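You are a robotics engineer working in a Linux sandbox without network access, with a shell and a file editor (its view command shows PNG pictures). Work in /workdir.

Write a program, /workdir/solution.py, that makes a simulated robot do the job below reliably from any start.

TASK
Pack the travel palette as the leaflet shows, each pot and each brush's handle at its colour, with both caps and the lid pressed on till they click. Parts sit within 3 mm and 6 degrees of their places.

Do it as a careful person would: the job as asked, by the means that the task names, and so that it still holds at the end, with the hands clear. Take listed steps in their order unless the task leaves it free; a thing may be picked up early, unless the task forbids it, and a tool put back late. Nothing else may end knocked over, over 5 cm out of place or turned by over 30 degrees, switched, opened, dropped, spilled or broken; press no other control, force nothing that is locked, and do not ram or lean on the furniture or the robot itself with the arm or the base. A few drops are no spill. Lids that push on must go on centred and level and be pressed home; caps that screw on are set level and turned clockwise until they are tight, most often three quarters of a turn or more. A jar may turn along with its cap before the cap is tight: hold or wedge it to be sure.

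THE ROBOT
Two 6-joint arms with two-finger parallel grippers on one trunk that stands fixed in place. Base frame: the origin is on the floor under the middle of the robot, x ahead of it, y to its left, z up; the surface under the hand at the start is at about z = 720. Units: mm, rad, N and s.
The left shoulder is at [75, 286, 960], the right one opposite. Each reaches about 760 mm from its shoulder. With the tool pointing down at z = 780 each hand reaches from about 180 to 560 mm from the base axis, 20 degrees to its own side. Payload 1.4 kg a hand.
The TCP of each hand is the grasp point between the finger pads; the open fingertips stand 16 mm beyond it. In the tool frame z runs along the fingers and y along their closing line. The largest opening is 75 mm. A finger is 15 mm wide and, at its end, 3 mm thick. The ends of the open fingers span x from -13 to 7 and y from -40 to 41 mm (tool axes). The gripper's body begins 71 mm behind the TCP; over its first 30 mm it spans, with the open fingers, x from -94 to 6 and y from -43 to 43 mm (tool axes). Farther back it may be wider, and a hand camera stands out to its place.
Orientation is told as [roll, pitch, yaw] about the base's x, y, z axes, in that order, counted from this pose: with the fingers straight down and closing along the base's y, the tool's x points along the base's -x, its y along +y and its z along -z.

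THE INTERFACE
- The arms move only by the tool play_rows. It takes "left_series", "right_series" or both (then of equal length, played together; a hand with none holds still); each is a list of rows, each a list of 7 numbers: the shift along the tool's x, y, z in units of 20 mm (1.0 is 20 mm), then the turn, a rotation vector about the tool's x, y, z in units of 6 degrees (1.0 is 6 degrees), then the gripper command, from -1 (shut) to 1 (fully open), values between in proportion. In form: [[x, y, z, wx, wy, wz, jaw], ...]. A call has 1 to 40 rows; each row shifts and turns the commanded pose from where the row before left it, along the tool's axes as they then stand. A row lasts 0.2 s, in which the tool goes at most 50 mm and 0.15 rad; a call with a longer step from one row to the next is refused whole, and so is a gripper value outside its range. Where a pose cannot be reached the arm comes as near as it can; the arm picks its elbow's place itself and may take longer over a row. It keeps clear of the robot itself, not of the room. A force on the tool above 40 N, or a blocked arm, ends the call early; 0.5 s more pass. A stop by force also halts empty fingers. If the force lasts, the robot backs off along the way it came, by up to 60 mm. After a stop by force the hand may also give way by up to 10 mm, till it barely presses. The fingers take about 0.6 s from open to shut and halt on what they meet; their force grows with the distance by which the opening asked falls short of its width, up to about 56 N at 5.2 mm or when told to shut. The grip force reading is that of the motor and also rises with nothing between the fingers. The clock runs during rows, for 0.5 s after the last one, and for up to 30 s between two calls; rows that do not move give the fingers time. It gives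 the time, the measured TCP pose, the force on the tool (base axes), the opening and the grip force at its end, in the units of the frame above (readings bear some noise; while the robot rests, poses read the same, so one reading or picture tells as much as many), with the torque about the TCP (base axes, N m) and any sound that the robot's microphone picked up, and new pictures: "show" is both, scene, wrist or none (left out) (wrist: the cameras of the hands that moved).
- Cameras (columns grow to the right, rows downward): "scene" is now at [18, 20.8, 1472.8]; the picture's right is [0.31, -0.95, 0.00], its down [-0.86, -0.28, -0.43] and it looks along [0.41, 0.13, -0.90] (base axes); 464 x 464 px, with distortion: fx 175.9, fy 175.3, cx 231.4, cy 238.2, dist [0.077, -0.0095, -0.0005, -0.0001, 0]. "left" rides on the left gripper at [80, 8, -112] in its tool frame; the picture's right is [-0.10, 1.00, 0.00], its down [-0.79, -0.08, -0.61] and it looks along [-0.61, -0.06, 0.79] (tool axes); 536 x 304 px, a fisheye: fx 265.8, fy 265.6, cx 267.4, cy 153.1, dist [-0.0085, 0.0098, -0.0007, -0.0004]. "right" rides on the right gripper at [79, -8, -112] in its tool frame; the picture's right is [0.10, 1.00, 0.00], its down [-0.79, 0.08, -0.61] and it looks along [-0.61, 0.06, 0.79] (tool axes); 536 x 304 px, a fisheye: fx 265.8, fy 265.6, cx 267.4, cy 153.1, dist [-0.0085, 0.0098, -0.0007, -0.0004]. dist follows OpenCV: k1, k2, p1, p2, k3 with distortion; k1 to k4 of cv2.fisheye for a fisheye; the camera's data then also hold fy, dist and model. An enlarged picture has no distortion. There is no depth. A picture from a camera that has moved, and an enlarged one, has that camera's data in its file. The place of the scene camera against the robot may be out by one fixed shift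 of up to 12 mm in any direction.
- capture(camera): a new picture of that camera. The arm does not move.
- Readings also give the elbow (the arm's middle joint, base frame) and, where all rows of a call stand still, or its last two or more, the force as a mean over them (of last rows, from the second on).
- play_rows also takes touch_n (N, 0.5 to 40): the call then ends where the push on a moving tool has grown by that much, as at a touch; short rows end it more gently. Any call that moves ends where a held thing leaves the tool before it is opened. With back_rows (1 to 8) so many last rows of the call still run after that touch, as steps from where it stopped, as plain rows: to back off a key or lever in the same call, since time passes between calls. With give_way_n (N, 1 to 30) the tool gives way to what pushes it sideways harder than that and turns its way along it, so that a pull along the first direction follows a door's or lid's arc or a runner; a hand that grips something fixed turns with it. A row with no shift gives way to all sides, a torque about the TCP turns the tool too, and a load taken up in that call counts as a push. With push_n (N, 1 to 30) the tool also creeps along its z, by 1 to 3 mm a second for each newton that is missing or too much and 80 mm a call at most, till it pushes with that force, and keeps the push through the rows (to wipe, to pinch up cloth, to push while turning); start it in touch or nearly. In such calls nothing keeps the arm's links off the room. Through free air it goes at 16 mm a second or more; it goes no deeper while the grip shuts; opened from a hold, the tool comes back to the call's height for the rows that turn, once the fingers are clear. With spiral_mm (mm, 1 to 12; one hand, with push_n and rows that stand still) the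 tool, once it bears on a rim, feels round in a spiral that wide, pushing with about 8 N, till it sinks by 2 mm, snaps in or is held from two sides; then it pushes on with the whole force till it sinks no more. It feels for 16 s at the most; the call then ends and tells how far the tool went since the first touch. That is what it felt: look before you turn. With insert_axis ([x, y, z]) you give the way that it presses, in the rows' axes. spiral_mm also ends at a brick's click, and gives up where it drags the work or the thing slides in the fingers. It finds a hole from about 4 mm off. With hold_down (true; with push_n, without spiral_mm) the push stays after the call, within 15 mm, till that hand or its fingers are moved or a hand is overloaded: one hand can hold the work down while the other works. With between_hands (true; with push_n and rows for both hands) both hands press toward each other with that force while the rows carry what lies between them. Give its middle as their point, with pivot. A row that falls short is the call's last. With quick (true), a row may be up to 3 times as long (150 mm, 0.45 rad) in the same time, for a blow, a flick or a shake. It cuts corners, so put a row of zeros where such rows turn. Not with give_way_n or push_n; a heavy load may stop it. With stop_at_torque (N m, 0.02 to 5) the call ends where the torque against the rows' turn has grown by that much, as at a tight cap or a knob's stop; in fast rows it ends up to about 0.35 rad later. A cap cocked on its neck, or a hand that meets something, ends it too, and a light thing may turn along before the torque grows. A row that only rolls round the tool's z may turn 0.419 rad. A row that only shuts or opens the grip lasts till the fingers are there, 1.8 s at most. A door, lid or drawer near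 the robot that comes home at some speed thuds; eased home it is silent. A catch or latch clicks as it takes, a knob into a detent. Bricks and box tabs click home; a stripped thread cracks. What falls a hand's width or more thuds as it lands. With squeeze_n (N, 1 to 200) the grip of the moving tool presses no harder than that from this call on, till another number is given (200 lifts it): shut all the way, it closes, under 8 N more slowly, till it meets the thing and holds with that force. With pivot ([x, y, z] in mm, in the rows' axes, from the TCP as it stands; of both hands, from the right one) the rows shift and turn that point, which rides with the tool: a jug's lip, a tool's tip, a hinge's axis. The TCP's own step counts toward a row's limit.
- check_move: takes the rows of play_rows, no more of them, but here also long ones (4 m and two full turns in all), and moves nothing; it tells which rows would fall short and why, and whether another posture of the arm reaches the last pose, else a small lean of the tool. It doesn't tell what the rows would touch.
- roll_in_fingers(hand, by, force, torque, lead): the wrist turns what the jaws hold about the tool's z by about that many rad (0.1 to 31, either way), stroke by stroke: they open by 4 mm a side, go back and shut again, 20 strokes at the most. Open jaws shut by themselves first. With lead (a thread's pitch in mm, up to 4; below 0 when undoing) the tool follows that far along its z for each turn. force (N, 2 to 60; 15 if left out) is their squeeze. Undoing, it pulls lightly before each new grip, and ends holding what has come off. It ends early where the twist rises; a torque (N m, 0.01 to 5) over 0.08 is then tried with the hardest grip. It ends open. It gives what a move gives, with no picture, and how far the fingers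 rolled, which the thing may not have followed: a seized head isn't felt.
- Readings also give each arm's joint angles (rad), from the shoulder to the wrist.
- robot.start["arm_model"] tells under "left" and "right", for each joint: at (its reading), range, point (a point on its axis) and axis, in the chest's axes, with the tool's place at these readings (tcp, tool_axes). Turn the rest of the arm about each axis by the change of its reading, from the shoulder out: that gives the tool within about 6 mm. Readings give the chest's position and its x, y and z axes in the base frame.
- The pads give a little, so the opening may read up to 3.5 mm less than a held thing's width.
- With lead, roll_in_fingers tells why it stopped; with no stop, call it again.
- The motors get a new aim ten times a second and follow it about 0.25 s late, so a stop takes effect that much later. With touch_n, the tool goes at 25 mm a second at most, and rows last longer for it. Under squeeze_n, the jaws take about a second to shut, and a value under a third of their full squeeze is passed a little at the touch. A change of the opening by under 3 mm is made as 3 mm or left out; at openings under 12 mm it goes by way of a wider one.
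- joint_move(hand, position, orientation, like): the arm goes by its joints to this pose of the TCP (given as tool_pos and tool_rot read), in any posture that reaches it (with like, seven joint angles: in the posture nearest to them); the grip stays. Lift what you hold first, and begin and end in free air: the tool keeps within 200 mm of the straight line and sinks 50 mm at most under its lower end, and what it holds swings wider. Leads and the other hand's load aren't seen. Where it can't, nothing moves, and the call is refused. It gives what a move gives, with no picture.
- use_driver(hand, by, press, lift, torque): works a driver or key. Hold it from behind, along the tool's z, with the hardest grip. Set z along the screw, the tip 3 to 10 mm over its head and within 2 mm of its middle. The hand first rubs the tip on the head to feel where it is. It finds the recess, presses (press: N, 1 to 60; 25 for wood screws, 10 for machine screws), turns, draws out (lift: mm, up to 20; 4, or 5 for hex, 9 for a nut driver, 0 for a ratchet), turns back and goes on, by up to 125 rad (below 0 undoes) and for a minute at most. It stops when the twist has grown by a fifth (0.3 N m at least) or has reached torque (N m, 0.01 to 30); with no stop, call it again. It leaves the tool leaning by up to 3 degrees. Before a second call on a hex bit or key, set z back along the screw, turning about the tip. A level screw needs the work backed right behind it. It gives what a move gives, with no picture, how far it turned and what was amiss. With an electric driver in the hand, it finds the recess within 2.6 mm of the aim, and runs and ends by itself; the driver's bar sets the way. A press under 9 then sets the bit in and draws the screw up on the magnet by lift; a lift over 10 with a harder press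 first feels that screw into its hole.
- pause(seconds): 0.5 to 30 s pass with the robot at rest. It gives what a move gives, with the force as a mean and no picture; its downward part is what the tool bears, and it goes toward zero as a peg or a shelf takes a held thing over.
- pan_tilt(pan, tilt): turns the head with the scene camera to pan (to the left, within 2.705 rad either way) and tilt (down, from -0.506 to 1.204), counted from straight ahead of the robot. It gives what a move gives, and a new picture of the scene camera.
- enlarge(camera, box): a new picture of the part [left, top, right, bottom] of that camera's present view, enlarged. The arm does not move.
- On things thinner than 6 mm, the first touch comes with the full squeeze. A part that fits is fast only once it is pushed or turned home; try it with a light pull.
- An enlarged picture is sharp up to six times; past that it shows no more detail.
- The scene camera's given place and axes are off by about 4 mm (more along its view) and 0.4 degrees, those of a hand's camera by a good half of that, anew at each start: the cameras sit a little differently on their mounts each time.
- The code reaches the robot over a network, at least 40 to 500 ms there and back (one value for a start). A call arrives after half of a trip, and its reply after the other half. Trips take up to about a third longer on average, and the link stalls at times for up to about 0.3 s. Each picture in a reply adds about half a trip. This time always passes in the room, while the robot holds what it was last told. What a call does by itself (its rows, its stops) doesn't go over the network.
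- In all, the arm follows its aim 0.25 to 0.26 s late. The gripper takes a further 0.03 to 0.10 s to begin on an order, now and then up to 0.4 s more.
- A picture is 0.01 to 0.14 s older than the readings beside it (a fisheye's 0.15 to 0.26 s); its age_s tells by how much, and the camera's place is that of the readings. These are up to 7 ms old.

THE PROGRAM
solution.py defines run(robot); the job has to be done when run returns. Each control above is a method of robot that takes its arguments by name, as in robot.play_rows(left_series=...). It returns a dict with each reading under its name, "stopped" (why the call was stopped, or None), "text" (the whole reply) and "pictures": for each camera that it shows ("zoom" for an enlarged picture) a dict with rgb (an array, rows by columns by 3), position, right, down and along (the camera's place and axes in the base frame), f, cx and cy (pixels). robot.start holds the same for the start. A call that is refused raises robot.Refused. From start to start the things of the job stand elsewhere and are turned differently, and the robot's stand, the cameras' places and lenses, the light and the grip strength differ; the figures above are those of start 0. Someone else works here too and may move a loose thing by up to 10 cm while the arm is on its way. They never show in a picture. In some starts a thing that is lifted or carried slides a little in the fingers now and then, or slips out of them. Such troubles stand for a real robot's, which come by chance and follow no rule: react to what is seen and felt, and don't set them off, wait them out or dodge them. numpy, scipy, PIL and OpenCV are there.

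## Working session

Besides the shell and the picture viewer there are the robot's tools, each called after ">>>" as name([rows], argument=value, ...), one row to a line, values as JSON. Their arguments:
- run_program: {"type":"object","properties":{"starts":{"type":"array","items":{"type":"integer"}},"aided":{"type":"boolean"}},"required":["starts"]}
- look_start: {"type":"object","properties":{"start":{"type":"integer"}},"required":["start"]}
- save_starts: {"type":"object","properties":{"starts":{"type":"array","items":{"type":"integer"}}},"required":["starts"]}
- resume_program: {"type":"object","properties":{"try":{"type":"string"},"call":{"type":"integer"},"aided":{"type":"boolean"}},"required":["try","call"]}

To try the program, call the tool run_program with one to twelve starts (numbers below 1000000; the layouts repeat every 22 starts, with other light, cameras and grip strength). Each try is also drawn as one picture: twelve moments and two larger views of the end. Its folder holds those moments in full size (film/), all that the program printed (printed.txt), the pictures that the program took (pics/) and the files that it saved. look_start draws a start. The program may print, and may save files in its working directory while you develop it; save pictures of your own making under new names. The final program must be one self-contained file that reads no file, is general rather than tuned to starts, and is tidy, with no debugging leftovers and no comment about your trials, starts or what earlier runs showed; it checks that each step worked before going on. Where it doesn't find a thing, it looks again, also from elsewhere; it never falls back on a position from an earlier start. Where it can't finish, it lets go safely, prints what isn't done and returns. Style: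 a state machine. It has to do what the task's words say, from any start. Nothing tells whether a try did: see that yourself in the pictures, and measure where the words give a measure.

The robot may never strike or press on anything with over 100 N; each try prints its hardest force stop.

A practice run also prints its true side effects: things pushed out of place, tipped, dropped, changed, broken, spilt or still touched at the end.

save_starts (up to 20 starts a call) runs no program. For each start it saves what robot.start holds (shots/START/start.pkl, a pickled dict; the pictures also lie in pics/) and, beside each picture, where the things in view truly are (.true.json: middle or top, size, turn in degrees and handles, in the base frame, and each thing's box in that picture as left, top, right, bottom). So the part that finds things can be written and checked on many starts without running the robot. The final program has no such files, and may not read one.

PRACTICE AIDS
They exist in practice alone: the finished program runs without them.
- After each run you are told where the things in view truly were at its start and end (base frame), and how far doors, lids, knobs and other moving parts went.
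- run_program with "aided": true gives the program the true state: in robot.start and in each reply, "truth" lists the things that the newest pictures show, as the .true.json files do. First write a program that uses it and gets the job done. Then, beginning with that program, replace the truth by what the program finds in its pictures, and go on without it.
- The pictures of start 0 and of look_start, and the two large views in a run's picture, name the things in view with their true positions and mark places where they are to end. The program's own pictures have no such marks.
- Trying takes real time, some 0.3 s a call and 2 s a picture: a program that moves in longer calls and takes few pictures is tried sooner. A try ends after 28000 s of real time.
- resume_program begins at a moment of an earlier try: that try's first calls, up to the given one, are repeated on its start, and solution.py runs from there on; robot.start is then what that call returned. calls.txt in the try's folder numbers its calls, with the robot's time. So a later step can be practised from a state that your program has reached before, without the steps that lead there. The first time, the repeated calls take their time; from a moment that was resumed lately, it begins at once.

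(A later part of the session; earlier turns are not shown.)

```bash
cd /workdir/dev/src; sed -n 260,540p h_task.py; cat ../z_debug.py; cat ../keep.sh
```

```text
            part.pose = level.pose if level.support > fit.support - 0.15 else part.pose
        return True

    def sight_held(self, view):
        """Finds the held part: as it was, slid in the fingers, or turned in them too; the simpler, the likelier."""
        part, tool = self.part, self.arm.tool
        expected, axes = tool @ self.held, np.kron(np.eye(2), tool.R)

        def fits(starts, slide, pitch):
            roll = 0.001 if part.kind == "lid" else 0.01
            prior = axes @ spread([slide, 0.3, slide], [roll, pitch, roll]) @ axes.T
            return [fit_part(view, part, start, prior, view.free, expected) for start in starts]

        def slid(angles):
            poses = [expected.nudged(np.r_[0, 0, 0, tool.R[:, 1] * angle * DEG]) for angle in angles]
            return [pose for _, pose in match_colours(view, part, poses, 10, view.free)]
        dropped = [expected.shifted(-Z * drop) for drop in (0, 3, 6)]
        if part.kind == "brush":
            return fits([expected], 0.05, 0.001)[0]
        options = [(fit, 0) for fit in fits([expected], 1, 0.001)]
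        options += [(fit, 0.12) for fit in fits(dropped + slid([0]), 4, 0.001)]
        options += [(fit, 0.25 if part.kind == "cap" else 0.45) for fit in fits(slid(range(-25, 26, 10)), 4, 0.15)
                    if norm((fit.pose - expected)[3:]) > 5 * DEG]
        return max(options, key=lambda option: option[0].merit - option[1])[0]

    def inspect(self):
        """Measures the held part and the tray; tells whether the tray was seen."""
        arm, part = self.arm, self.part
        view = arm.look(WIDE if part.kind == "brush" else CLOSE)
        fit = self.sight_held(view)
        if fit.support > 0.5 or part.kind == "brush":
            self.held = arm.tool.inv @ fit.pose
        part.pose = arm.tool @ self.held
        anchored = self.anchor(view) or (self.move.final and self.anchor(arm.look(WIDE)))
        part.pose = arm.tool @ self.held
        return anchored

    def misfit(self):
        """How far sideways any point of the held part is from where it is aimed."""
        points = self.held(self.part.shape.skin)
        return norm((self.aim()(points) - self.arm.tool(points))[:, :2], axis=1).max()

    # ---- the states

    def find_tray(self):
        """Finds the tray with the head's camera, which fixes the world's frame."""
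        for arm in self.arms:
            self.stow(arm, "parked")
        for y in (180, -120, 480):
            guess = Pose([440, y, BOARD_Z])
            self.head.face(guess.p)
            rough = search_tray(self.head.look(guess, (-230, 230, -280, 280)), guess, 200, TRAY_TURNS)
            if rough is None:
                continue
            self.head.face(rough.p)
            view = self.head.look(rough, TRAY_AREA)
            rough = search_tray(view, rough, 30, TRAY_TURNS) or rough
            fit = fit_tray(view, rough, spread(30, [0.02, 0.02, 0.1]), reach=3)
            if fit.support > 0.7:
                self.set_tray(fit.pose)
                self.head.correction, self.head.balance = self.tray @ fit.pose.inv, white_balance(view, fit.pose)
                return self.survey
        raise Trouble("the tray isn't in sight")

    def survey(self):
        """Checks with the head's camera that what is packed is still there, and finds all that isn't."""
        for arm in self.arms:
            self.stow(arm, "parked")
        views = [self.head.look(self.board, area) for area in SURVEY_AREAS]
        fit = self.sight_tray(views[0])
        if fit and norm((fit.pose.p - self.tray.p)[:2]) > 2:
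            self.set_tray(fit.pose)
        loose = [part for part in self.parts if not part.packed]
        gone = [part for part in self.parts if part.packed and not self.still_there(views[0], part)]
        for view, part in itertools.product(views, self.parts):
            part.lost = part in loose + gone
            part.packed = not part.lost
            if part.packed:
                view.cover(view.free, part.pose(part.shape.hull), 2)
        sightings = [(part, fit) for part in loose for view in views
                     for fit in search_part(view, part, self.support(part), view.free) if fit.score > FOUND]
        for part, fit in sorted(sightings, key=lambda sighting: -sighting[1].score):
            taken = any(other.slim == part.slim and norm(other.pose.p - fit.pose.p) < (9 if part.slim else 22)
                        for other in self.parts if not other.lost and not other.packed)
            if part.lost and not taken:
                part.pose, part.lost = self.seated(part, fit.pose) or fit.pose, False
        return self.choose

    def choose(self):
        """Plans the next move of the first part that isn't packed."""
        self.move, self.part = None, next((part for part in self.parts if not part.packed), None)
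        part = self.part
        if part is None or part.attempts >= MOST_ATTEMPTS:
            return self.finish
        if part.kind == "lid" and not self.audited:
            self.audited = True
            return self.survey
        if part.lost:
            return self.seek
        self.move = Planner(self.arms, self.ground.with_parts(self.others(part)), part, self.shunned).plan(self.goal(part))
        if self.move is None:
            part.attempts += 3
            return self.seek
        self.call_on(self.move.arm)
        return self.approach if self.arm.calibrated else self.calibrate

    def calibrate(self):
        """Learns an arm's errors from several views of the tray."""
        arm, fingers, anchors = self.arm, False, 0
        arm.set_opening(FULL_OPENING)
        for y, height, turned, pitch in ((0, 140, 0, 0), (-50, 110, 30, 0), (50, 110, -30, 0), (0, 90, 0, 25)):
            pose = self.viewpoint(self.tray([0, y + 20 + 50 * min(arm.side, 0), DECK]), height, turned * DEG, pitch * DEG)
            if pose:
                self.travel(pose)
                view = arm.look(WIDE)
                fingers = fingers or arm.find_fingers(view)
                anchors += self.anchor(view)
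        if not fingers or anchors < 2:
            raise Trouble("the %s hand couldn't find its bearings" % arm.hand)
        arm.calibrated = True
        return self.choose

    def seek(self):
        """Looks for the part with the hands' cameras, where it last was and then ever farther off."""
        part = self.part
        points = [self.board([x, y, 10]) for x in (-170, 0, 170) for y in range(-420, 421, 120)]
        last = points[1] if part.pose is None else part.pose.p
        for point in sorted(points + [last], key=lambda point: norm(point - last)):
            self.call_on(self.arms[int(point[1] < 0)])
            if not self.arm.calibrated:
                return self.calibrate
            pose = self.viewpoint(point, 110)
            if pose:
                self.arm.jaw = 1.0
                self.travel(pose)
                if self.track(22, wide=True):
                    part.packed = self.in_place(part)
                    return self.choose
        part.attempts += MOST_ATTEMPTS // 2
        raise Trouble("the %s isn't in sight" % part.name)

    def approach(self):
        """Brings the open fingers over the part and finds it from there."""
        move, arm, part = self.move, self.arm, self.part
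        part.attempts += 1
        arm.jaw = 2 * move.opening / FULL_OPENING - 1
        self.travel((move.source @ move.grip).shifted(Z * HOVER))
        if not self.track(22):
            part.missed_at.append(part.pose.p)
            raise Trouble("the %s isn't where it was" % part.name)
        part.packed = self.in_place(part)
        return self.grasp if self.as_planned() and not part.packed else self.choose

    def grasp(self):
        move, arm, part = self.move, self.arm, self.part
        arm.step((move.source @ move.grip).shifted(Z * (HOVER - 10)), 10)
        arm.step((move.source @ move.grip).shifted(Z * 11), 10)
        if not self.track(6):
            raise Trouble("the %s isn't between the fingers" % part.name)
        if not self.as_planned():
            return self.choose
        arm.settle((move.source @ move.grip).shifted(Z * 5), 1.0)
        if arm.lower((move.source @ move.grip).p[2]) > 3:
            raise Trouble("the fingers met something by the %s" % part.name)
        arm.set_opening(0, squeeze_n=SQUEEZE[part.kind])
        if not -5 < arm.opening - WIDTH[part.kind] < 2.5:
            raise Trouble("the fingers didn't close on the %s" % part.name)
        self.held, arm.least_opening = between_pads(part, arm.tool.inv @ move.source), 0.6 * arm.opening
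        self.misses = 0
        return self.carry

    def carry(self):
        """Takes the part to over its place, high enough to clear the neighbours if the arm is off."""
        arm, part, hover = self.arm, self.part, Z * (ENTRY[self.part.kind] + 32)
        self.travel(self.aim().shifted(hover))
        anchored = self.inspect()
        for _ in range(2):
            if self.misfit() > 6:
                (self.travel if self.misfit() > 25 else arm.step)(self.aim().shifted(hover))
                anchored = self.inspect()
        if not self.move.final:
            return self.set_down
        if not anchored and part.attempts < 3:
            raise Trouble("the tray isn't in sight")
        if not arm.postures(self.aim().p[None], self.aim().R[None])[1][0]:
            raise Trouble("the %s can't be put in as it is held" % part.name)
        return self.insert

    def set_down(self):
        """Sets the part down at a resting place."""
        self.arm.step(self.aim().shifted(Z * 16))
        self.arm.settle(self.aim().shifted(Z * 8), 2)
        self.arm.lower(self.aim().p[2] - 8)
        return self.release

    def insert(self):
        """Lines the part up just over its place, and lowers it in."""
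        arm, part, entry = self.arm, self.part, ENTRY[self.part.kind]
        arm.step(self.aim().shifted(Z * (entry + 12)), 8)
        for _ in range(4):
            arm.settle(self.aim().shifted(Z * (entry + 4)), 0.7)
            if self.inspect() and self.misfit() < 1.2:
                break
        else:
            arm.settle(self.aim().shifted(Z * (entry + 3)), 0.7)
        arm.clicked = False
        beyond = 0 if part.kind == "brush" else 2
        if arm.lower(self.aim().p[2] - beyond) - beyond > BEARING[part.kind]:
            return self.lift_again
        return self.press if part.snaps else self.release

    def press(self):
        self.part.clicked = self.arm.press() or self.part.clicked
        self.arm.relax()
        return self.release if self.part.clicked else self.lift_again

    def lift_again(self):
        """Takes the part off a place that it didn't go into, for another go."""
        self.arm.relax()
        self.arm.step(self.arm.tool.shifted(Z * (ENTRY[self.part.kind] + 14)))
        if self.misses + 1 == len(NUDGES):
            raise Trouble("the %s doesn't go into its place" % self.part.name)
        self.misses += 1
        self.inspect()
        return self.insert

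    def release(self):
        arm, part = self.arm, self.part
        arm.relax()
        part.pose, self.held = self.aim() @ self.held, None
        arm.set_opening(opening_to_leave(part))
        there = arm.tool
        arm.step(there.shifted(Z * 12))
        arm.step(there.shifted(Z * 34), 10)
        return self.verify

    def verify(self):
        part = self.part
        if not self.track(8 if self.move.final else 22):
            raise Trouble("the %s isn't where it was put" % part.name)
        part.packed = self.in_place(part)
        return self.choose

    def recover(self):
        """Takes a held part back to where it was, or else lets go of it gently, and takes stock."""
        arm, move, holding = self.arm, self.move, self.arm and self.arm.least_opening
        if move and (holding or self.held is None and not self.part.lost):
            self.shunned.append((arm, (move.place if holding else move.source) @ move.grip))
        if holding and move.place is not move.source:
            arm.relax()
            self.move, self.misses = Move(arm, move.grip, move.source, move.source, False, move.opening), 0
            return self.carry
        if self.held is not None:
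            self.part.pose, self.held = arm.tool @ self.held, None
        self.move = None
        if move:
            arm.least_opening = None
            if holding:
                arm.lower(TABLE_Z)
            arm.relax()
            arm.set_opening(max(arm.opening, opening_to_leave(self.part)))
            arm.step(arm.tool.shifted(Z * 30))
        if self.troubles >= MOST_TROUBLES:
            return self.finish
        return self.survey if self.tray else self.find_tray

    def finish(self):
        for arm in self.arms:
            self.stow(arm, "parked")


def run(robot):
    Packer(robot).run()


# ======== development wrapper
import pickle, time, traceback
np.set_printoptions(precision=1, suppress=True, linewidth=220)
_LOG = []
class _Spy:
    def __init__(s, robot): s._r = robot; s.start = robot.start; s.Refused = robot.Refused; s.n = 0; s.t = 0; s.truth = {}
    def __getattr__(s, name):
        f = getattr(s._r, name)
        def call(**k):
            s.n += 1
            try: r = f(**k)
            except s.Refused as e:
                _LOG.append((name, k, str(e))); raise
            c = dict(r); c['pictures'] = {a: {**b, 'rgb': int(b['rgb'].sum())} for a, b in (r.get('pictures') or {}).items()}
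            _LOG.append((name, k, c)); s.t = r.get('time_s', s.t)
            s.truth.update({t['name']: t for t in r.get('truth') or []})
            odd = {a: b for a, b in r.items() if b and ('sound' in a or 'hear' in a or a == 'stopped')}
            if odd: print('   #%d' % s.n, odd)
            return r
        return call
def _yp(P): return '%d/%d' % (np.degrees(np.arctan2(-P.R[0, 1], P.R[1, 1])), np.degrees(np.arcsin(-P.R[2, 0])))
def _d(v): return np.r_[v[:3], np.degrees(v[3:])]
def _wrap(name, after, cls=None):
    cls = cls or Packer; f = getattr(cls, name)
    def g(self, *a, **k):
        r = f(self, *a, **k); after(self, r, *a); return r
    g.__name__ = name; setattr(cls, name, g)
def _plan(P, r):
    m = P.move
    if m and P.part: print('#%d %.0fs PLAN %s %s %s>%s %s' % (P.robot.n, P.robot.t, P.part.name, m.arm.hand, _yp(m.source @ m.grip), _yp(m.place @ m.grip), 'final' if m.final else m.place.p))
_wrap('choose', _plan)
_wrap('survey', lambda P, r: print('#%d SURVEY tray' % P.robot.n, P.tray.p, 'lost', [p.name for p in P.parts if p.lost], 'packed', sum(p.packed for p in P.parts)))
_wrap('grasp', lambda P, r: print('  #%d grasp open %.1f' % (P.robot.n, P.arm.opening), 'REPLAN' if P.held is None else _d(P.held - P.move.grip.inv)))
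_wrap('inspect', lambda P, r: print('  #%d inspect' % P.robot.n, int(r), 'held', _d(P.held - P.move.grip.inv), 'to go', _d(P.aim() - P.arm.tool), 'misfit %.1f' % P.misfit()))
_wrap('seek', lambda P, r: print('#%d SEEK' % P.robot.n, P.part.name, r.__name__))
_wrap('lift_again', lambda P, r: print('  #%d AGAIN' % P.robot.n, P.part.name))
_wrap('set_tray', lambda P, r, a: print('  #%d TRAY' % P.robot.n, P.tray.p))
def _ver(P, r):
    p = P.part
    if P.move.final: print('  #%d VERIFY %s %s' % (P.robot.n, p.name, 'ok' if p.packed else 'NOT'), _d(p.pose - aligned(p, P.goal(p), p.pose)))
_wrap('verify', _ver)
_FIT = {}
_wrap('sight', lambda P, r, *a: _FIT.update(f=r))
_wrap('anchor', lambda P, r, *a: _FIT.update(a=r))
_tr = Packer.track
def _track(P, *a, **k):
    b = P.part.pose; r = _tr(P, *a, **k); f = _FIT['f']
    print('  #%d track' % P.robot.n, 'A%d' % _FIT['a'], *(('s%.2f c%.2f' % (f.support, f.colour), P.part.pose.p - (b.p if b else 0), 'z%.1f tilt%.0f' % (P.part.pose.p[2], np.degrees(angle_between(P.part.pose.axis, Z)))) if r else ('NONE',)))
    return r
Packer.track = _track
_l = Arm.lower
def _lower(s, h):
    b = s.tool; aim = PK.aim() if PK.held is not None else b; g = _l(s, h)
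    print('  #%d lower from' % s.robot.n, (aim - b)[:2], 'to', _d(aim - s.tool)[[0, 1, 3, 4, 5]], 'gap %.1f F %.1f' % (g, s.push)); return g
Arm.lower = _lower
_pr = Arm.press
def _press(s):
    b = s.tool; r = _pr(s); print('  #%d press' % s.robot.n, r, _d(s.tool - b), 'F %.1f' % s.push); return r
Arm.press = _press
_SNAP = []
def _pp(P): return None if P is None else (P.p.copy(), P.R.copy())
_lk = Arm.look
def _look(s, *a, **k):
    v = _lk(s, *a, **k); P = PK; m = P.move
    _SNAP.append(dict(n=s.robot.n, hand=s.hand, tool=_pp(s.tool), mount=_pp(s.mount), opening=s.opening, balance=s.balance, calibrated=s.calibrated, q=s.q, lash=s.lash, reading=_pp(s.reading),
        errors=s.errors.copy(), doubt=s.doubt.astype('f4'), parts=[(_pp(p.pose), p.packed, p.clicked, p.lost) for p in P.parts], part=P.parts.index(P.part) if P.part else None, held=_pp(P.held), tray=_pp(P.tray), board=_pp(P.board),
        move=m and (_pp(m.grip), _pp(m.source), _pp(m.place), m.final), where=[f.name for f in traceback.extract_stack()[-7:-1] if f.name not in ('g', '_track')], truth={a: dict(b) for a, b in s.robot.truth.items() if 'shirt' not in a}))
    return v
Arm.look = _look
def _main(P): P.run()
def run(robot):
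    import sys, io
    global PK
    spy = _Spy(robot); t0 = time.process_time(); live = 'FAKE' not in globals(); out = sys.stdout
    if live: sys.stdout = io.StringIO()
    try:
        PK = Packer(spy); _main(PK)
        if live: PK.head.look(PK.tray, TRAY_AREA)
    except Exception: print('CRASH', traceback.format_exc())
    print('END calls %d time %.0f cpu %.0f packed %d' % (spy.n, spy.t, time.process_time() - t0, sum(p.packed for p in PK.parts)))
    if live:
        text, sys.stdout = sys.stdout.getvalue(), out
        open('debug.txt', 'w').write(text); pickle.dump(_SNAP, open('snap.pkl', 'wb')); pickle.dump((dict(robot.start), _LOG), open('log.pkl', 'wb'))
        print('\n'.join([l[:110] for l in text.splitlines() if l[:5] in ('Troub', 'CRASH', 'END c', 'Not d') and 'dropped' not in l][-6:]))
def _off(P, p):
    t = P.robot.truth.get('travel palette lid' if p.kind == 'lid' else p.name); T = P.robot.truth.get('palette tray')
    if t is None or T is None or p.pose is None: return None
    return np.r_[P.tray.inv(p.pose.p) - Pose([*T['centre'][:2], 729], turn(Z * (T['yaw'] + 90) * DEG)).inv(np.array(t['centre'], float)) - Z * 16 * (p.kind == 'lid'), np.degrees(angle_between(p.pose.axis, Z)), t['tilt']]
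def _sv(P, r):
    for p in P.parts:
        e = _off(P, p)
        if e is not None and not p.lost and (norm(e[:3]) > 7 or abs(e[3] - e[4]) > 14): print('  OFF', p.name, e)
_wrap('survey', _sv)
#!/bin/bash
mkdir -p /workdir/data
for d in /workdir/runs/*; do b=$(basename $d); if [ -d $d/pics ] && [ ! -d /workdir/data/$b ]; then cp -r $d/pics /workdir/data/$b; fi; done
```

>>> run_program(starts=[440,441,443,444,446,449,450,451,453,454,455,459], aided=true)

```text
start 440: the program ran to its end; ended at 983 s after 654 calls; force stops 0; side effects: none; picture: runs/022_start440/film.png
truly, at the start (base frame, mm): cobalt blue pot middle [410.0, -177.0, 745.0], turned -118.0 degrees; lamp black pot middle [595.0, -232.0, 747.0], turned -90.0 degrees; sap green pot middle [465.0, -232.0, 747.0], turned -90.0 degrees; cadmium red pot middle [530.0, -165.0, 747.0], turned -90.0 degrees; titanium white pot middle [400.0, -232.0, 745.0], turned -90.0 degrees; burnt sienna pot middle [465.0, -165.0, 747.0], turned -90.0 degrees; raw sienna pot middle [673.0, -202.0, 738.0], turned -172.0 degrees; lemon yellow pot middle [540.0, -239.0, 747.0], turned -73.0 degrees; short flat brush middle [458.0, -66.0, 749.0], turned -90.0 degrees; fan blender brush middle [457.0, -19.0, 749.0], turned -90.0 degrees; sable brush middle [458.0, -111.0, 749.0], turned -90.0 degrees; blue pot cap middle [292.0, -166.0, 732.0], turned 1.0 degrees; white pot cap middle [307.0, -237.0, 735.0], turned 139.0 degrees; travel palette lid middle [465.0, 495.0, 753.0], turned 0.0 degrees; folded blue t-shirt middle [484.0, -464.0, 749.0], turned -89.0 degrees; folded blue t-shirt middle [501.0, -459.0, 729.0], turned -91.0 degrees
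truly, at the end (base frame, mm): cobalt blue pot middle [539.0, 301.0, 749.0], turned -34.0 degrees; lamp black pot middle [539.0, 249.0, 751.0], turned -30.0 degrees; sap green pot middle [539.0, 194.0, 751.0], turned -5.0 degrees; cadmium red pot middle [540.0, 141.0, 751.0], turned 6.0 degrees; titanium white pot middle [390.0, 303.0, 749.0], turned -29.0 degrees; burnt sienna pot middle [391.0, 248.0, 751.0], turned 43.0 degrees; raw sienna pot middle [391.0, 196.0, 751.0], turned -137.0 degrees; lemon yellow pot middle [391.0, 141.0, 751.0], turned -25.0 degrees; short flat brush middle [467.0, 94.0, 748.0], turned -90.0 degrees; fan blender brush middle [466.0, 69.0, 748.0], turned -90.0 degrees; sable brush middle [466.0, 43.0, 748.0], turned -90.0 degrees; blue pot cap middle [539.0, 301.0, 764.0], turned 97.0 degrees; white pot cap middle [390.0, 303.0, 764.0], turned -125.0 degrees; travel palette lid middle [465.0, 180.0, 771.0], turned -90.0 degrees
END calls 654 time 983 cpu 139 packed 14

start 441: the program ran to its end; ended at 994 s after 603 calls; force stops 0; side effects: none; picture: runs/022_start441/film.png
truly, at the start (base frame, mm): cobalt blue pot middle [350.0, -265.0, 745.0], turned -90.0 degrees; lamp black pot middle [545.0, -332.0, 747.0], turned -90.0 degrees; sap green pot middle [415.0, -332.0, 747.0], turned -90.0 degrees; cadmium red pot middle [480.0, -265.0, 747.0], turned -90.0 degrees; titanium white pot middle [350.0, -332.0, 745.0], turned -90.0 degrees; burnt sienna pot middle [415.0, -265.0, 747.0], turned -90.0 degrees; raw sienna pot middle [569.0, -278.0, 747.0], turned -173.0 degrees; lemon yellow pot middle [480.0, -332.0, 747.0], turned -90.0 degrees; short flat brush middle [408.0, -166.0, 749.0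], turned -90.0 degrees; fan blender brush middle [407.0, -119.0, 749.0], turned -90.0 degrees; sable brush middle [408.0, -211.0, 749.0], turned -90.0 degrees; blue pot cap middle [285.0, -265.0, 735.0], turned -90.0 degrees; white pot cap middle [241.0, -346.0, 732.0], turned -152.0 degrees; travel palette lid middle [389.0, 436.0, 752.0], turned -4.0 degrees; palette tray middle [415.0, 80.0, 742.0], turned -90.0 degrees; palette board middle [415.0, 80.0, 735.0], turned -90.0 degrees
truly, at the end (base frame, mm): cobalt blue pot middle [489.0, 201.0, 749.0], turned -6.0 degrees; lamp black pot middle [489.0, 148.0, 751.0], turned 67.0 degrees; sap green pot middle [492.0, 94.0, 751.0], turned -54.0 degrees; cadmium red pot middle [491.0, 41.0, 751.0], turned -54.0 degrees; titanium white pot middle [341.0, 201.0, 749.0], turned -30.0 degrees; burnt sienna pot middle [341.0, 148.0, 751.0], turned -42.0 degrees; raw sienna pot middle [341.0, 94.0, 751.0], turned -112.0 degrees; lemon yellow pot middle [341.0, 40.0, 751.0], turned -41.0 degrees; short flat brush middle [414.0, -7.0, 748.0], turned -90.0 degrees; fan blender brush middle [417.0, -32.0, 748.0], turned -90.0 degrees; sable brush middle [416.0, -58.0, 748.0], turned -90.0 degrees; blue pot cap middle [489.0, 201.0, 764.0], turned 42.0 degrees; white pot cap middle [341.0, 201.0, 764.0], turned 88.0 degrees; travel palette lid middle [416.0, 79.0, 771.0], turned -90.0 degrees; folded blue t-shirt middle [434.0, -564.0, 749.0], turned -89.0 degrees
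END calls 603 time 994 cpu 115 packed 14

start 443: the program ran to its end; ended at 1262 s after 666 calls; force stops 0; side effects: none; picture: runs/022_start443/film.png
truly, at the start (base frame, mm): cobalt blue pot middle [400.0, -215.0, 745.0], turned -90.0 degrees; lamp black pot middle [595.0, -282.0, 747.0], turned -90.0 degrees; sap green pot middle [465.0, -282.0, 747.0], turned -90.0 degrees; cadmium red pot middle [530.0, -215.0, 747.0], turned -90.0 degrees; titanium white pot middle [388.0, -299.0, 745.0], turned 87.0 degrees; burnt sienna pot middle [465.0, -215.0, 747.0], turned -90.0 degrees; raw sienna pot middle [596.0, -194.0, 747.0], turned -86.0 degrees; lemon yellow pot middle [530.0, -282.0, 747.0], turned -90.0 degrees; short flat brush middle [458.0, -116.0, 749.0], turned -90.0 degrees; fan blender brush middle [457.0, -69.0, 749.0], turned -90.0 degrees; sable brush middle [458.0, -161.0, 749.0], turned -90.0 degrees; blue pot cap middle [293.0, -216.0, 732.0], turned 19.0 degrees; white pot cap middle [335.0, -282.0, 735.0], turned -90.0 degrees; travel palette lid middle [465.0, 445.0, 753.0], turned 0.0 degrees; palette tray middle [465.0, 130.0, 742.0], turned -90.0 degrees; palette board middle [465.0, 130.0, 735.0], turned -90.0 degrees
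truly, at the end (base frame, mm): cobalt blue pot middle [540.0, 252.0, 749.0], turned -67.0 degrees; lamp black pot middle [540.0, 198.0, 751.0], turned -67.0 degrees; sap green pot middle [540.0, 144.0, 751.0], turned -55.0 degrees; cadmium red pot middle [540.0, 91.0, 751.0], turned -90.0 degrees; titanium white pot middle [389.0, 252.0, 749.0], turned 99.0 degrees; burnt sienna pot middle [389.0, 198.0, 751.0], turned -65.0 degrees; raw sienna pot middle [391.0, 145.0, 751.0], turned -62.0 degrees; lemon yellow pot middle [390.0, 91.0, 751.0], turned -42.0 degrees; short flat brush middle [467.0, 45.0, 748.0], turned -90.0 degrees; fan blender brush middle [466.0, 18.0, 748.0], turned -90.0 degrees; sable brush middle [465.0, -8.0, 748.0], turned -90.0 degrees; blue pot cap middle [540.0, 252.0, 764.0], turned 54.0 degrees; white pot cap middle [389.0, 252.0, 764.0], turned -102.0 degrees; travel palette lid middle [465.0, 130.0, 771.0], turned -90.0 degrees
END calls 666 time 1261 cpu 131 packed 14

start 444: the program ran to its end; ended at 1088 s after 761 calls; force stops 0; side effects: none; picture: runs/022_start444/film.png
truly, at the start (base frame, mm): cobalt blue pot middle [450.0, -115.0, 745.0], turned -90.0 degrees; lamp black pot middle [645.0, -182.0, 747.0], turned -90.0 degrees; sap green pot middle [515.0, -182.0, 747.0], turned -90.0 degrees; cadmium red pot middle [580.0, -115.0, 747.0], turned -90.0 degrees; titanium white pot middle [467.0, -196.0, 745.0], turned 86.0 degrees; burnt sienna pot middle [515.0, -115.0, 747.0], turned -90.0 degrees; raw sienna pot middle [714.0, -85.0, 738.0], turned -163.0 degrees; lemon yellow pot middle [580.0, -182.0, 747.0], turned -90.0 degrees; short flat brush middle [508.0, -16.0, 749.0],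 turned -90.0 degrees; fan blender brush middle [507.0, 31.0, 749.0], turned -90.0 degrees; sable brush middle [508.0, -61.0, 749.0], turned -90.0 degrees; blue pot cap middle [366.0, -99.0, 735.0], turned 30.0 degrees; white pot cap middle [355.0, -205.0, 732.0], turned -13.0 degrees; travel palette lid middle [515.0, 545.0, 753.0], turned 0.0 degrees; palette tray middle [515.0, 230.0, 742.0], turned -90.0 degrees; palette board middle [515.0, 230.0, 735.0], turned -90.0 degrees
truly, at the end (base frame, mm): cobalt blue pot middle [589.0, 352.0, 749.0], turned -80.0 degrees; lamp black pot middle [591.0, 298.0, 751.0], turned -17.0 degrees; sap green pot middle [590.0, 244.0, 751.0], turned -18.0 degrees; cadmium red pot middle [590.0, 191.0, 751.0], turned -7.0 degrees; titanium white pot middle [441.0, 353.0, 749.0], turned -128.0 degrees; burnt sienna pot middle [440.0, 299.0, 751.0], turned -53.0 degrees; raw sienna pot middle [439.0, 244.0, 751.0], turned -151.0 degrees; lemon yellow pot middle [440.0, 190.0, 751.0], turned 54.0 degrees; short flat brush middle [515.0, 144.0, 748.0], turned -90.0 degrees; fan blender brush middle [516.0, 118.0, 748.0], turned -90.0 degrees; sable brush middle [516.0, 93.0, 748.0], turned -90.0 degrees; blue pot cap middle [589.0, 352.0, 764.0], turned 90.0 degrees; white pot cap middle [441.0, 353.0, 764.0], turned 97.0 degrees; travel palette lid middle [515.0, 230.0, 771.0], turned -90.0 degrees
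END calls 761 time 1088 cpu 141 packed 14

start 446: the program ran to its end; ended at 1025 s after 658 calls; force stops 0; side effects: none; picture: runs/022_start446/film.png
truly, at the start (base frame, mm): cobalt blue pot middle [400.0, -115.0, 745.0], turned -90.0 degrees; lamp black pot middle [619.0, -190.0, 747.0], turned 147.0 degrees; sap green pot middle [465.0, -182.0, 747.0], turned -90.0 degrees; cadmium red pot middle [545.0, -128.0, 747.0], turned 2.0 degrees; titanium white pot middle [400.0, -182.0, 745.0], turned -90.0 degrees; burnt sienna pot middle [465.0, -115.0, 747.0], turned -90.0 degrees; raw sienna pot middle [671.0, -125.0, 737.0], turned 80.0 degrees; lemon yellow pot middle [530.0, -182.0, 747.0], turned -90.0 degrees; short flat brush middle [458.0, -16.0, 749.0], turned -90.0 degrees; fan blender brush middle [457.0, 31.0, 749.0], turned -90.0 degrees; sable brush middle [458.0, -61.0, 749.0], turned -90.0 degrees; blue pot cap middle [335.0, -115.0, 735.0], turned -90.0 degrees; white pot cap middle [335.0, -182.0, 735.0], turned -90.0 degrees; travel palette lid middle [465.0, 545.0, 753.0], turned 0.0 degrees; folded blue t-shirt middle [484.0, -414.0, 749.0], turned -89.0 degrees; folded blue t-shirt middle [501.0, -409.0, 729.0], turned -91.0 degrees
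truly, at the end (base frame, mm): cobalt blue pot middle [540.0, 353.0, 749.0], turned -78.0 degrees; lamp black pot middle [539.0, 299.0, 751.0], turned -141.0 degrees; sap green pot middle [540.0, 244.0, 751.0], turned -5.0 degrees; cadmium red pot middle [540.0, 190.0, 751.0], turned 97.0 degrees; titanium white pot middle [391.0, 352.0, 749.0], turned 4.0 degrees; burnt sienna pot middle [391.0, 299.0, 751.0], turned -42.0 degrees; raw sienna pot middle [391.0, 244.0, 751.0], turned 121.0 degrees; lemon yellow pot middle [390.0, 190.0, 751.0], turned 66.0 degrees; short flat brush middle [466.0, 145.0, 748.0], turned -90.0 degrees; fan blender brush middle [466.0, 118.0, 748.0], turned -90.0 degrees; sable brush middle [465.0, 93.0, 748.0], turned -90.0 degrees; blue pot cap middle [540.0, 353.0, 764.0], turned -18.0 degrees; white pot cap middle [391.0, 352.0, 764.0], turned -18.0 degrees; travel palette lid middle [465.0, 230.0, 771.0], turned -90.0 degrees
END calls 658 time 1024 cpu 142 packed 14

start 449: the program ran to its end; ended at 833 s after 553 calls; force stops 0; side effects: none; picture: runs/022_start449/film.png
truly, at the start (base frame, mm): cobalt blue pot middle [350.0, -215.0, 745.0], turned -90.0 degrees; lamp black pot middle [565.0, -285.0, 747.0], turned -36.0 degrees; sap green pot middle [414.0, -295.0, 747.0], turned -52.0 degrees; cadmium red pot middle [540.0, -205.0, 747.0], turned -80.0 degrees; titanium white pot middle [350.0, -282.0, 745.0], turned -90.0 degrees; burnt sienna pot middle [464.0, -214.0, 747.0], turned -135.0 degrees; raw sienna pot middle [611.0, -214.0, 738.0], turned 77.0 degrees; lemon yellow pot middle [505.0, -289.0, 747.0], turned -74.0 degrees; short flat brush middle [408.0, -116.0, 749.0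], turned -90.0 degrees; fan blender brush middle [407.0, -69.0, 749.0], turned -90.0 degrees; sable brush middle [408.0, -161.0, 749.0], turned -90.0 degrees; blue pot cap middle [285.0, -215.0, 735.0], turned -90.0 degrees; white pot cap middle [285.0, -282.0, 735.0], turned -90.0 degrees; travel palette lid middle [415.0, 445.0, 753.0], turned 0.0 degrees; palette tray middle [415.0, 130.0, 742.0], turned -90.0 degrees; folded blue t-shirt middle [434.0, -514.0, 749.0], turned -89.0 degrees
truly, at the end (base frame, mm): cobalt blue pot middle [490.0, 253.0, 749.0], turned -66.0 degrees; lamp black pot middle [491.0, 198.0, 751.0], turned 61.0 degrees; sap green pot middle [489.0, 144.0, 751.0], turned 103.0 degrees; cadmium red pot middle [491.0, 91.0, 751.0], turned -56.0 degrees; titanium white pot middle [340.0, 253.0, 749.0], turned 18.0 degrees; burnt sienna pot middle [340.0, 199.0, 751.0], turned -87.0 degrees; raw sienna pot middle [341.0, 146.0, 751.0], turned 100.0 degrees; lemon yellow pot middle [341.0, 90.0, 751.0], turned -26.0 degrees; short flat brush middle [416.0, 44.0, 748.0], turned -90.0 degrees; fan blender brush middle [415.0, 19.0, 748.0], turned -90.0 degrees; sable brush middle [414.0, -7.0, 748.0], turned -90.0 degrees; blue pot cap middle [490.0, 253.0, 764.0], turned -30.0 degrees; white pot cap middle [340.0, 253.0, 764.0], turned -151.0 degrees; travel palette lid middle [415.0, 130.0, 771.0], turned -90.0 degrees
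END calls 553 time 833 cpu 111 packed 14

start 450: the program ran to its end; ended at 1111 s after 747 calls; force stops 0; side effects: none; picture: runs/022_start450/film.png
truly, at the start (base frame, mm): cobalt blue pot middle [424.0, -259.0, 745.0], turned 54.0 degrees; lamp black pot middle [645.0, -332.0, 747.0], turned -90.0 degrees; sap green pot middle [515.0, -332.0, 747.0], turned -90.0 degrees; cadmium red pot middle [579.0, -251.0, 747.0], turned 79.0 degrees; titanium white pot middle [462.0, -342.0, 745.0], turned -122.0 degrees; burnt sienna pot middle [515.0, -265.0, 747.0], turned -90.0 degrees; raw sienna pot middle [720.0, -243.0, 738.0], turned -87.0 degrees; lemon yellow pot middle [580.0, -332.0, 747.0], turned -90.0 degrees; short flat brush middle [508.0, -166.0, 749.0], turned -90.0 degrees; fan blender brush middle [507.0, -119.0, 749.0], turned -90.0 degrees; sable brush middle [508.0, -211.0, 749.0], turned -90.0 degrees; blue pot cap middle [358.0, -275.0, 735.0], turned -31.0 degrees; white pot cap middle [385.0, -332.0, 735.0], turned -90.0 degrees; travel palette lid middle [515.0, 395.0, 753.0], turned 0.0 degrees; palette tray middle [515.0, 80.0, 742.0], turned -90.0 degrees; palette board middle [515.0, 80.0, 735.0], turned -90.0 degrees
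truly, at the end (base frame, mm): cobalt blue pot middle [592.0, 201.0, 749.0], turned 55.0 degrees; lamp black pot middle [591.0, 147.0, 751.0], turned -66.0 degrees; sap green pot middle [592.0, 93.0, 751.0], turned -67.0 degrees; cadmium red pot middle [592.0, 39.0, 751.0], turned -172.0 degrees; titanium white pot middle [441.0, 202.0, 749.0], turned -133.0 degrees; burnt sienna pot middle [441.0, 148.0, 751.0], turned -66.0 degrees; raw sienna pot middle [442.0, 93.0, 751.0], turned -63.0 degrees; lemon yellow pot middle [441.0, 40.0, 751.0], turned -42.0 degrees; short flat brush middle [518.0, -5.0, 748.0], turned -90.0 degrees; fan blender brush middle [517.0, -33.0, 748.0], turned -90.0 degrees; sable brush middle [517.0, -58.0, 748.0], turned -90.0 degrees; blue pot cap middle [592.0, 201.0, 764.0], turned -30.0 degrees; white pot cap middle [441.0, 202.0, 764.0], turned -90.0 degrees; travel palette lid middle [516.0, 79.0, 771.0], turned -90.0 degrees
END calls 747 time 1111 cpu 141 packed 14

start 451: the program ran to its end; ended at 784 s after 517 calls; force stops 0; side effects: none; picture: runs/022_start451/film.png
truly, at the start (base frame, mm): cobalt blue pot middle [300.0, -115.0, 745.0], turned -90.0 degrees; lamp black pot middle [495.0, -182.0, 747.0], turned -90.0 degrees; sap green pot middle [348.0, -207.0, 747.0], turned 0.0 degrees; cadmium red pot middle [430.0, -115.0, 747.0], turned -90.0 degrees; titanium white pot middle [300.0, -182.0, 745.0], turned -90.0 degrees; burnt sienna pot middle [365.0, -115.0, 747.0], turned -90.0 degrees; raw sienna pot middle [518.0, -85.0, 747.0], turned 166.0 degrees; lemon yellow pot middle [401.0, -182.0, 747.0], turned -165.0 degrees; short flat brush middle [358.0, -16.0, 749.0],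 turned -90.0 degrees; fan blender brush middle [357.0, 31.0, 749.0], turned -90.0 degrees; sable brush middle [358.0, -61.0, 749.0], turned -90.0 degrees; blue pot cap middle [194.0, -121.0, 733.0], turned -93.0 degrees; white pot cap middle [235.0, -182.0, 735.0], turned -90.0 degrees; travel palette lid middle [365.0, 545.0, 753.0], turned 0.0 degrees; palette tray middle [365.0, 230.0, 742.0], turned -90.0 degrees; palette board middle [365.0, 230.0, 735.0], turned -90.0 degrees
truly, at the end (base frame, mm): cobalt blue pot middle [439.0, 352.0, 749.0], turned -29.0 degrees; lamp black pot middle [440.0, 298.0, 751.0], turned 6.0 degrees; sap green pot middle [441.0, 245.0, 751.0], turned 59.0 degrees; cadmium red pot middle [440.0, 191.0, 751.0], turned -6.0 degrees; titanium white pot middle [290.0, 353.0, 749.0], turned 30.0 degrees; burnt sienna pot middle [291.0, 299.0, 751.0], turned -90.0 degrees; raw sienna pot middle [290.0, 245.0, 751.0], turned -159.0 degrees; lemon yellow pot middle [290.0, 191.0, 751.0], turned -129.0 degrees; short flat brush middle [365.0, 144.0, 748.0], turned -90.0 degrees; fan blender brush middle [365.0, 119.0, 748.0], turned -90.0 degrees; sable brush middle [365.0, 93.0, 748.0], turned -90.0 degrees; blue pot cap middle [439.0, 352.0, 764.0], turned -58.0 degrees; white pot cap middle [290.0, 353.0, 764.0], turned -114.0 degrees; travel palette lid middle [365.0, 230.0, 771.0], turned -90.0 degrees; folded blue t-shirt middle [384.0, -414.0, 749.0], turned -89.0 degrees
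END calls 517 time 784 cpu 119 packed 14

start 453: the program ran to its end; ended at 990 s after 566 calls; force stops 0; side effects: none; picture: runs/022_start453/film.png
truly, at the start (base frame, mm): cobalt blue pot middle [350.0, -265.0, 745.0], turned -90.0 degrees; lamp black pot middle [534.0, -335.0, 747.0], turned 95.0 degrees; sap green pot middle [415.0, -332.0, 747.0], turned -90.0 degrees; cadmium red pot middle [480.0, -265.0, 747.0], turned -90.0 degrees; titanium white pot middle [350.0, -332.0, 745.0], turned -90.0 degrees; burnt sienna pot middle [415.0, -265.0, 747.0], turned -90.0 degrees; raw sienna pot middle [543.0, -252.0, 747.0], turned -91.0 degrees; lemon yellow pot middle [480.0, -332.0, 747.0], turned -90.0 degrees; short flat brush middle [408.0, -166.0, 749.0], turned -90.0 degrees; fan blender brush middle [407.0, -119.0, 749.0], turned -90.0 degrees; sable brush middle [408.0, -211.0, 749.0], turned -90.0 degrees; blue pot cap middle [285.0, -265.0, 735.0], turned -90.0 degrees; white pot cap middle [285.0, -332.0, 735.0], turned -90.0 degrees; travel palette lid middle [415.0, 395.0, 753.0], turned 0.0 degrees; palette tray middle [415.0, 80.0, 742.0], turned -90.0 degrees; palette board middle [415.0, 80.0, 735.0], turned -90.0 degrees
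truly, at the end (base frame, mm): cobalt blue pot middle [490.0, 202.0, 749.0], turned -18.0 degrees; lamp black pot middle [489.0, 148.0, 751.0], turned 95.0 degrees; sap green pot middle [490.0, 95.0, 751.0], turned -54.0 degrees; cadmium red pot middle [490.0, 41.0, 751.0], turned -54.0 degrees; titanium white pot middle [340.0, 202.0, 749.0], turned -30.0 degrees; burnt sienna pot middle [340.0, 149.0, 751.0], turned -65.0 degrees; raw sienna pot middle [339.0, 94.0, 751.0], turned -67.0 degrees; lemon yellow pot middle [339.0, 40.0, 751.0], turned -42.0 degrees; short flat brush middle [415.0, -5.0, 748.0], turned -90.0 degrees; fan blender brush middle [414.0, -32.0, 748.0], turned -90.0 degrees; sable brush middle [416.0, -57.0, 748.0], turned -90.0 degrees; blue pot cap middle [490.0, 202.0, 764.0], turned 177.0 degrees; white pot cap middle [340.0, 202.0, 764.0], turned 29.0 degrees; travel palette lid middle [414.0, 79.0, 771.0], turned -90.0 degrees; folded blue t-shirt middle [434.0, -564.0, 749.0], turned -89.0 degrees
END calls 566 time 990 cpu 112 packed 14

start 454: the program ran to its end; ended at 999 s after 467 calls; force stops 0; side effects: none; picture: runs/022_start454/film.png
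truly, at the start (base frame, mm): cobalt blue pot middle [350.0, -115.0, 745.0], turned -90.0 degrees; lamp black pot middle [545.0, -182.0, 747.0], turned -90.0 degrees; sap green pot middle [415.0, -182.0, 747.0], turned -90.0 degrees; cadmium red pot middle [480.0, -115.0, 747.0], turned -90.0 degrees; titanium white pot middle [350.0, -182.0, 745.0], turned -90.0 degrees; burnt sienna pot middle [415.0, -115.0, 747.0], turned -90.0 degrees; raw sienna pot middle [619.0, -126.0, 737.0], turned -89.0 degrees; lemon yellow pot middle [480.0, -182.0, 747.0], turned -90.0 degrees; short flat brush middle [408.0, -16.0, 749.0], turned -90.0 degrees; fan blender brush middle [407.0, 31.0, 749.0], turned -90.0 degrees; sable brush middle [408.0, -61.0, 749.0], turned -90.0 degrees; blue pot cap middle [246.0, -84.0, 734.0], turned -173.0 degrees; white pot cap middle [243.0, -193.0, 732.0], turned 19.0 degrees; travel palette lid middle [415.0, 545.0, 753.0], turned 0.0 degrees; palette tray middle [415.0, 230.0, 742.0], turned -90.0 degrees; palette board middle [415.0, 230.0, 735.0], turned -90.0 degrees
truly, at the end (base frame, mm): cobalt blue pot middle [491.0, 353.0, 749.0], turned -78.0 degrees; lamp black pot middle [491.0, 299.0, 751.0], turned 6.0 degrees; sap green pot middle [489.0, 245.0, 751.0], turned -7.0 degrees; cadmium red pot middle [489.0, 190.0, 751.0], turned 19.0 degrees; titanium white pot middle [341.0, 353.0, 749.0], turned 29.0 degrees; burnt sienna pot middle [340.0, 299.0, 751.0], turned -42.0 degrees; raw sienna pot middle [340.0, 244.0, 751.0], turned 73.0 degrees; lemon yellow pot middle [341.0, 191.0, 751.0], turned -54.0 degrees; short flat brush middle [408.0, -16.0, 749.0], turned -90.0 degrees; fan blender brush middle [407.0,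 31.0, 749.0], turned -90.0 degrees; sable brush middle [408.0, -61.0, 749.0], turned -90.0 degrees; blue pot cap middle [246.0, -84.0, 734.0], turned -172.0 degrees; white pot cap middle [243.0, -193.0, 732.0], turned 19.0 degrees; travel palette lid middle [415.0, 545.0, 753.0], turned 0.0 degrees
Trouble in approach: the titanium white pot isn't where it was
Trouble in approach: the titanium white pot isn't where it was
Trouble in approach: the titanium white pot isn't where it was
Trouble in approach: the titanium white pot isn't where it was
Not done: titanium white pot, white pot cap, blue pot cap, short flat brush, fan blender brush, sable brush, l
END calls 467 time 989 cpu 409 packed 7

start 455: the program ran to its end; ended at 804 s after 363 calls; force stops 0; side effects: none; picture: runs/022_start455/film.png
truly, at the start (base frame, mm): cobalt blue pot middle [350.0, -65.0, 745.0], turned -90.0 degrees; lamp black pot middle [570.0, -144.0, 747.0], turned 18.0 degrees; sap green pot middle [415.0, -132.0, 747.0], turned -90.0 degrees; cadmium red pot middle [480.0, -65.0, 747.0], turned -90.0 degrees; titanium white pot middle [350.0, -132.0, 745.0], turned -90.0 degrees; burnt sienna pot middle [415.0, -65.0, 747.0], turned -90.0 degrees; raw sienna pot middle [566.0, -75.0, 747.0], turned 75.0 degrees; lemon yellow pot middle [480.0, -132.0, 747.0], turned -90.0 degrees; short flat brush middle [408.0, 34.0, 749.0], turned -90.0 degrees; fan blender brush middle [407.0, 81.0, 749.0], turned -90.0 degrees; sable brush middle [408.0, -11.0, 749.0], turned -90.0 degrees; blue pot cap middle [261.0, -67.0, 735.0], turned -42.0 degrees; white pot cap middle [285.0, -132.0, 735.0], turned -90.0 degrees; travel palette lid middle [415.0, 595.0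, 753.0], turned 0.0 degrees; folded blue t-shirt middle [434.0, -364.0, 749.0], turned -89.0 degrees; folded blue t-shirt middle [451.0, -359.0, 729.0], turned -91.0 degrees
truly, at the end (base frame, mm): cobalt blue pot middle [489.0, 402.0, 749.0], turned -77.0 degrees; lamp black pot middle [490.0, 348.0, 751.0], turned 5.0 degrees; sap green pot middle [491.0, 294.0, 751.0], turned -41.0 degrees; cadmium red pot middle [491.0, 241.0, 751.0], turned -19.0 degrees; titanium white pot middle [341.0, 402.0, 749.0], turned 29.0 degrees; burnt sienna pot middle [341.0, 349.0, 751.0], turned -42.0 degrees; raw sienna pot middle [341.0, 294.0, 751.0], turned 174.0 degrees; lemon yellow pot middle [339.0, 240.0, 751.0], turned 41.0 degrees; short flat brush middle [408.0, 34.0, 749.0], turned -90.0 degrees; fan blender brush middle [407.0, 81.0, 749.0], turned -90.0 degrees; sable brush middle [408.0, -11.0, 749.0], turned -90.0 degrees; blue pot cap middle [261.0, -67.0, 735.0], turned -42.0 degrees; white pot cap middle [285.0, -132.0, 735.0], turned -90.0 degrees; travel palette lid middle [415.0, 595.0, 753.0], turned 0.0 degrees
Trouble in verify: the titanium white pot isn't where it was put
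Not done: titanium white pot, white pot cap, blue pot cap, short flat brush, fan blender brush, sable brush, l
END calls 363 time 804 cpu 408 packed 7

start 459: the program ran to its end; ended at 1451 s after 756 calls; force stops 0; side effects: none; picture: runs/022_start459/film.png
truly, at the start (base frame, mm): cobalt blue pot middle [400.0, -115.0, 745.0], turned -90.0 degrees; lamp black pot middle [671.0, -191.0, 737.0], turned -93.0 degrees; sap green pot middle [465.0, -182.0, 747.0], turned -90.0 degrees; cadmium red pot middle [536.0, -125.0, 747.0], turned 8.0 degrees; titanium white pot middle [392.0, -183.0, 745.0], turned -164.0 degrees; burnt sienna pot middle [465.0, -115.0, 747.0], turned -90.0 degrees; raw sienna pot middle [661.0, -116.0, 738.0], turned -153.0 degrees; lemon yellow pot middle [530.0, -182.0, 747.0], turned -90.0 degrees; short flat brush middle [458.0, -16.0, 749.0], turned -90.0 degrees; fan blender brush middle [457.0, 31.0, 749.0], turned -90.0 degrees; sable brush middle [458.0, -61.0, 749.0], turned -90.0 degrees; blue pot cap middle [294.0, -110.0, 733.0], turned 90.0 degrees; white pot cap middle [335.0, -182.0, 735.0], turned -90.0 degrees; travel palette lid middle [465.0, 545.0, 753.0], turned 0.0 degrees; palette tray middle [465.0, 230.0, 742.0], turned -90.0 degrees; palette board middle [465.0, 230.0, 735.0], turned -90.0 degrees
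truly, at the end (base frame, mm): cobalt blue pot middle [540.0, 352.0, 749.0], turned -77.0 degrees; lamp black pot middle [541.0, 299.0, 751.0], turned -42.0 degrees; sap green pot middle [539.0, 244.0, 751.0], turned -6.0 degrees; cadmium red pot middle [539.0, 191.0, 751.0], turned 104.0 degrees; titanium white pot middle [389.0, 352.0, 749.0], turned -19.0 degrees; burnt sienna pot middle [389.0, 298.0, 751.0], turned -6.0 degrees; raw sienna pot middle [390.0, 245.0, 751.0], turned -68.0 degrees; lemon yellow pot middle [389.0, 190.0, 751.0], turned 55.0 degrees; short flat brush middle [465.0, 144.0, 748.0], turned -90.0 degrees; fan blender brush middle [465.0, 118.0, 748.0], turned -90.0 degrees; sable brush middle [466.0, 92.0, 748.0], turned -90.0 degrees; blue pot cap middle [540.0, 352.0, 764.0], turned 138.0 degrees; white pot cap middle [389.0, 352.0, 764.0], turned 102.0 degrees; travel palette lid middle [465.0, 230.0, 771.0], turned -90.0 degrees
Trouble in verify: the lamp black pot isn't where it was put
END calls 756 time 1450 cpu 181 packed 14
```

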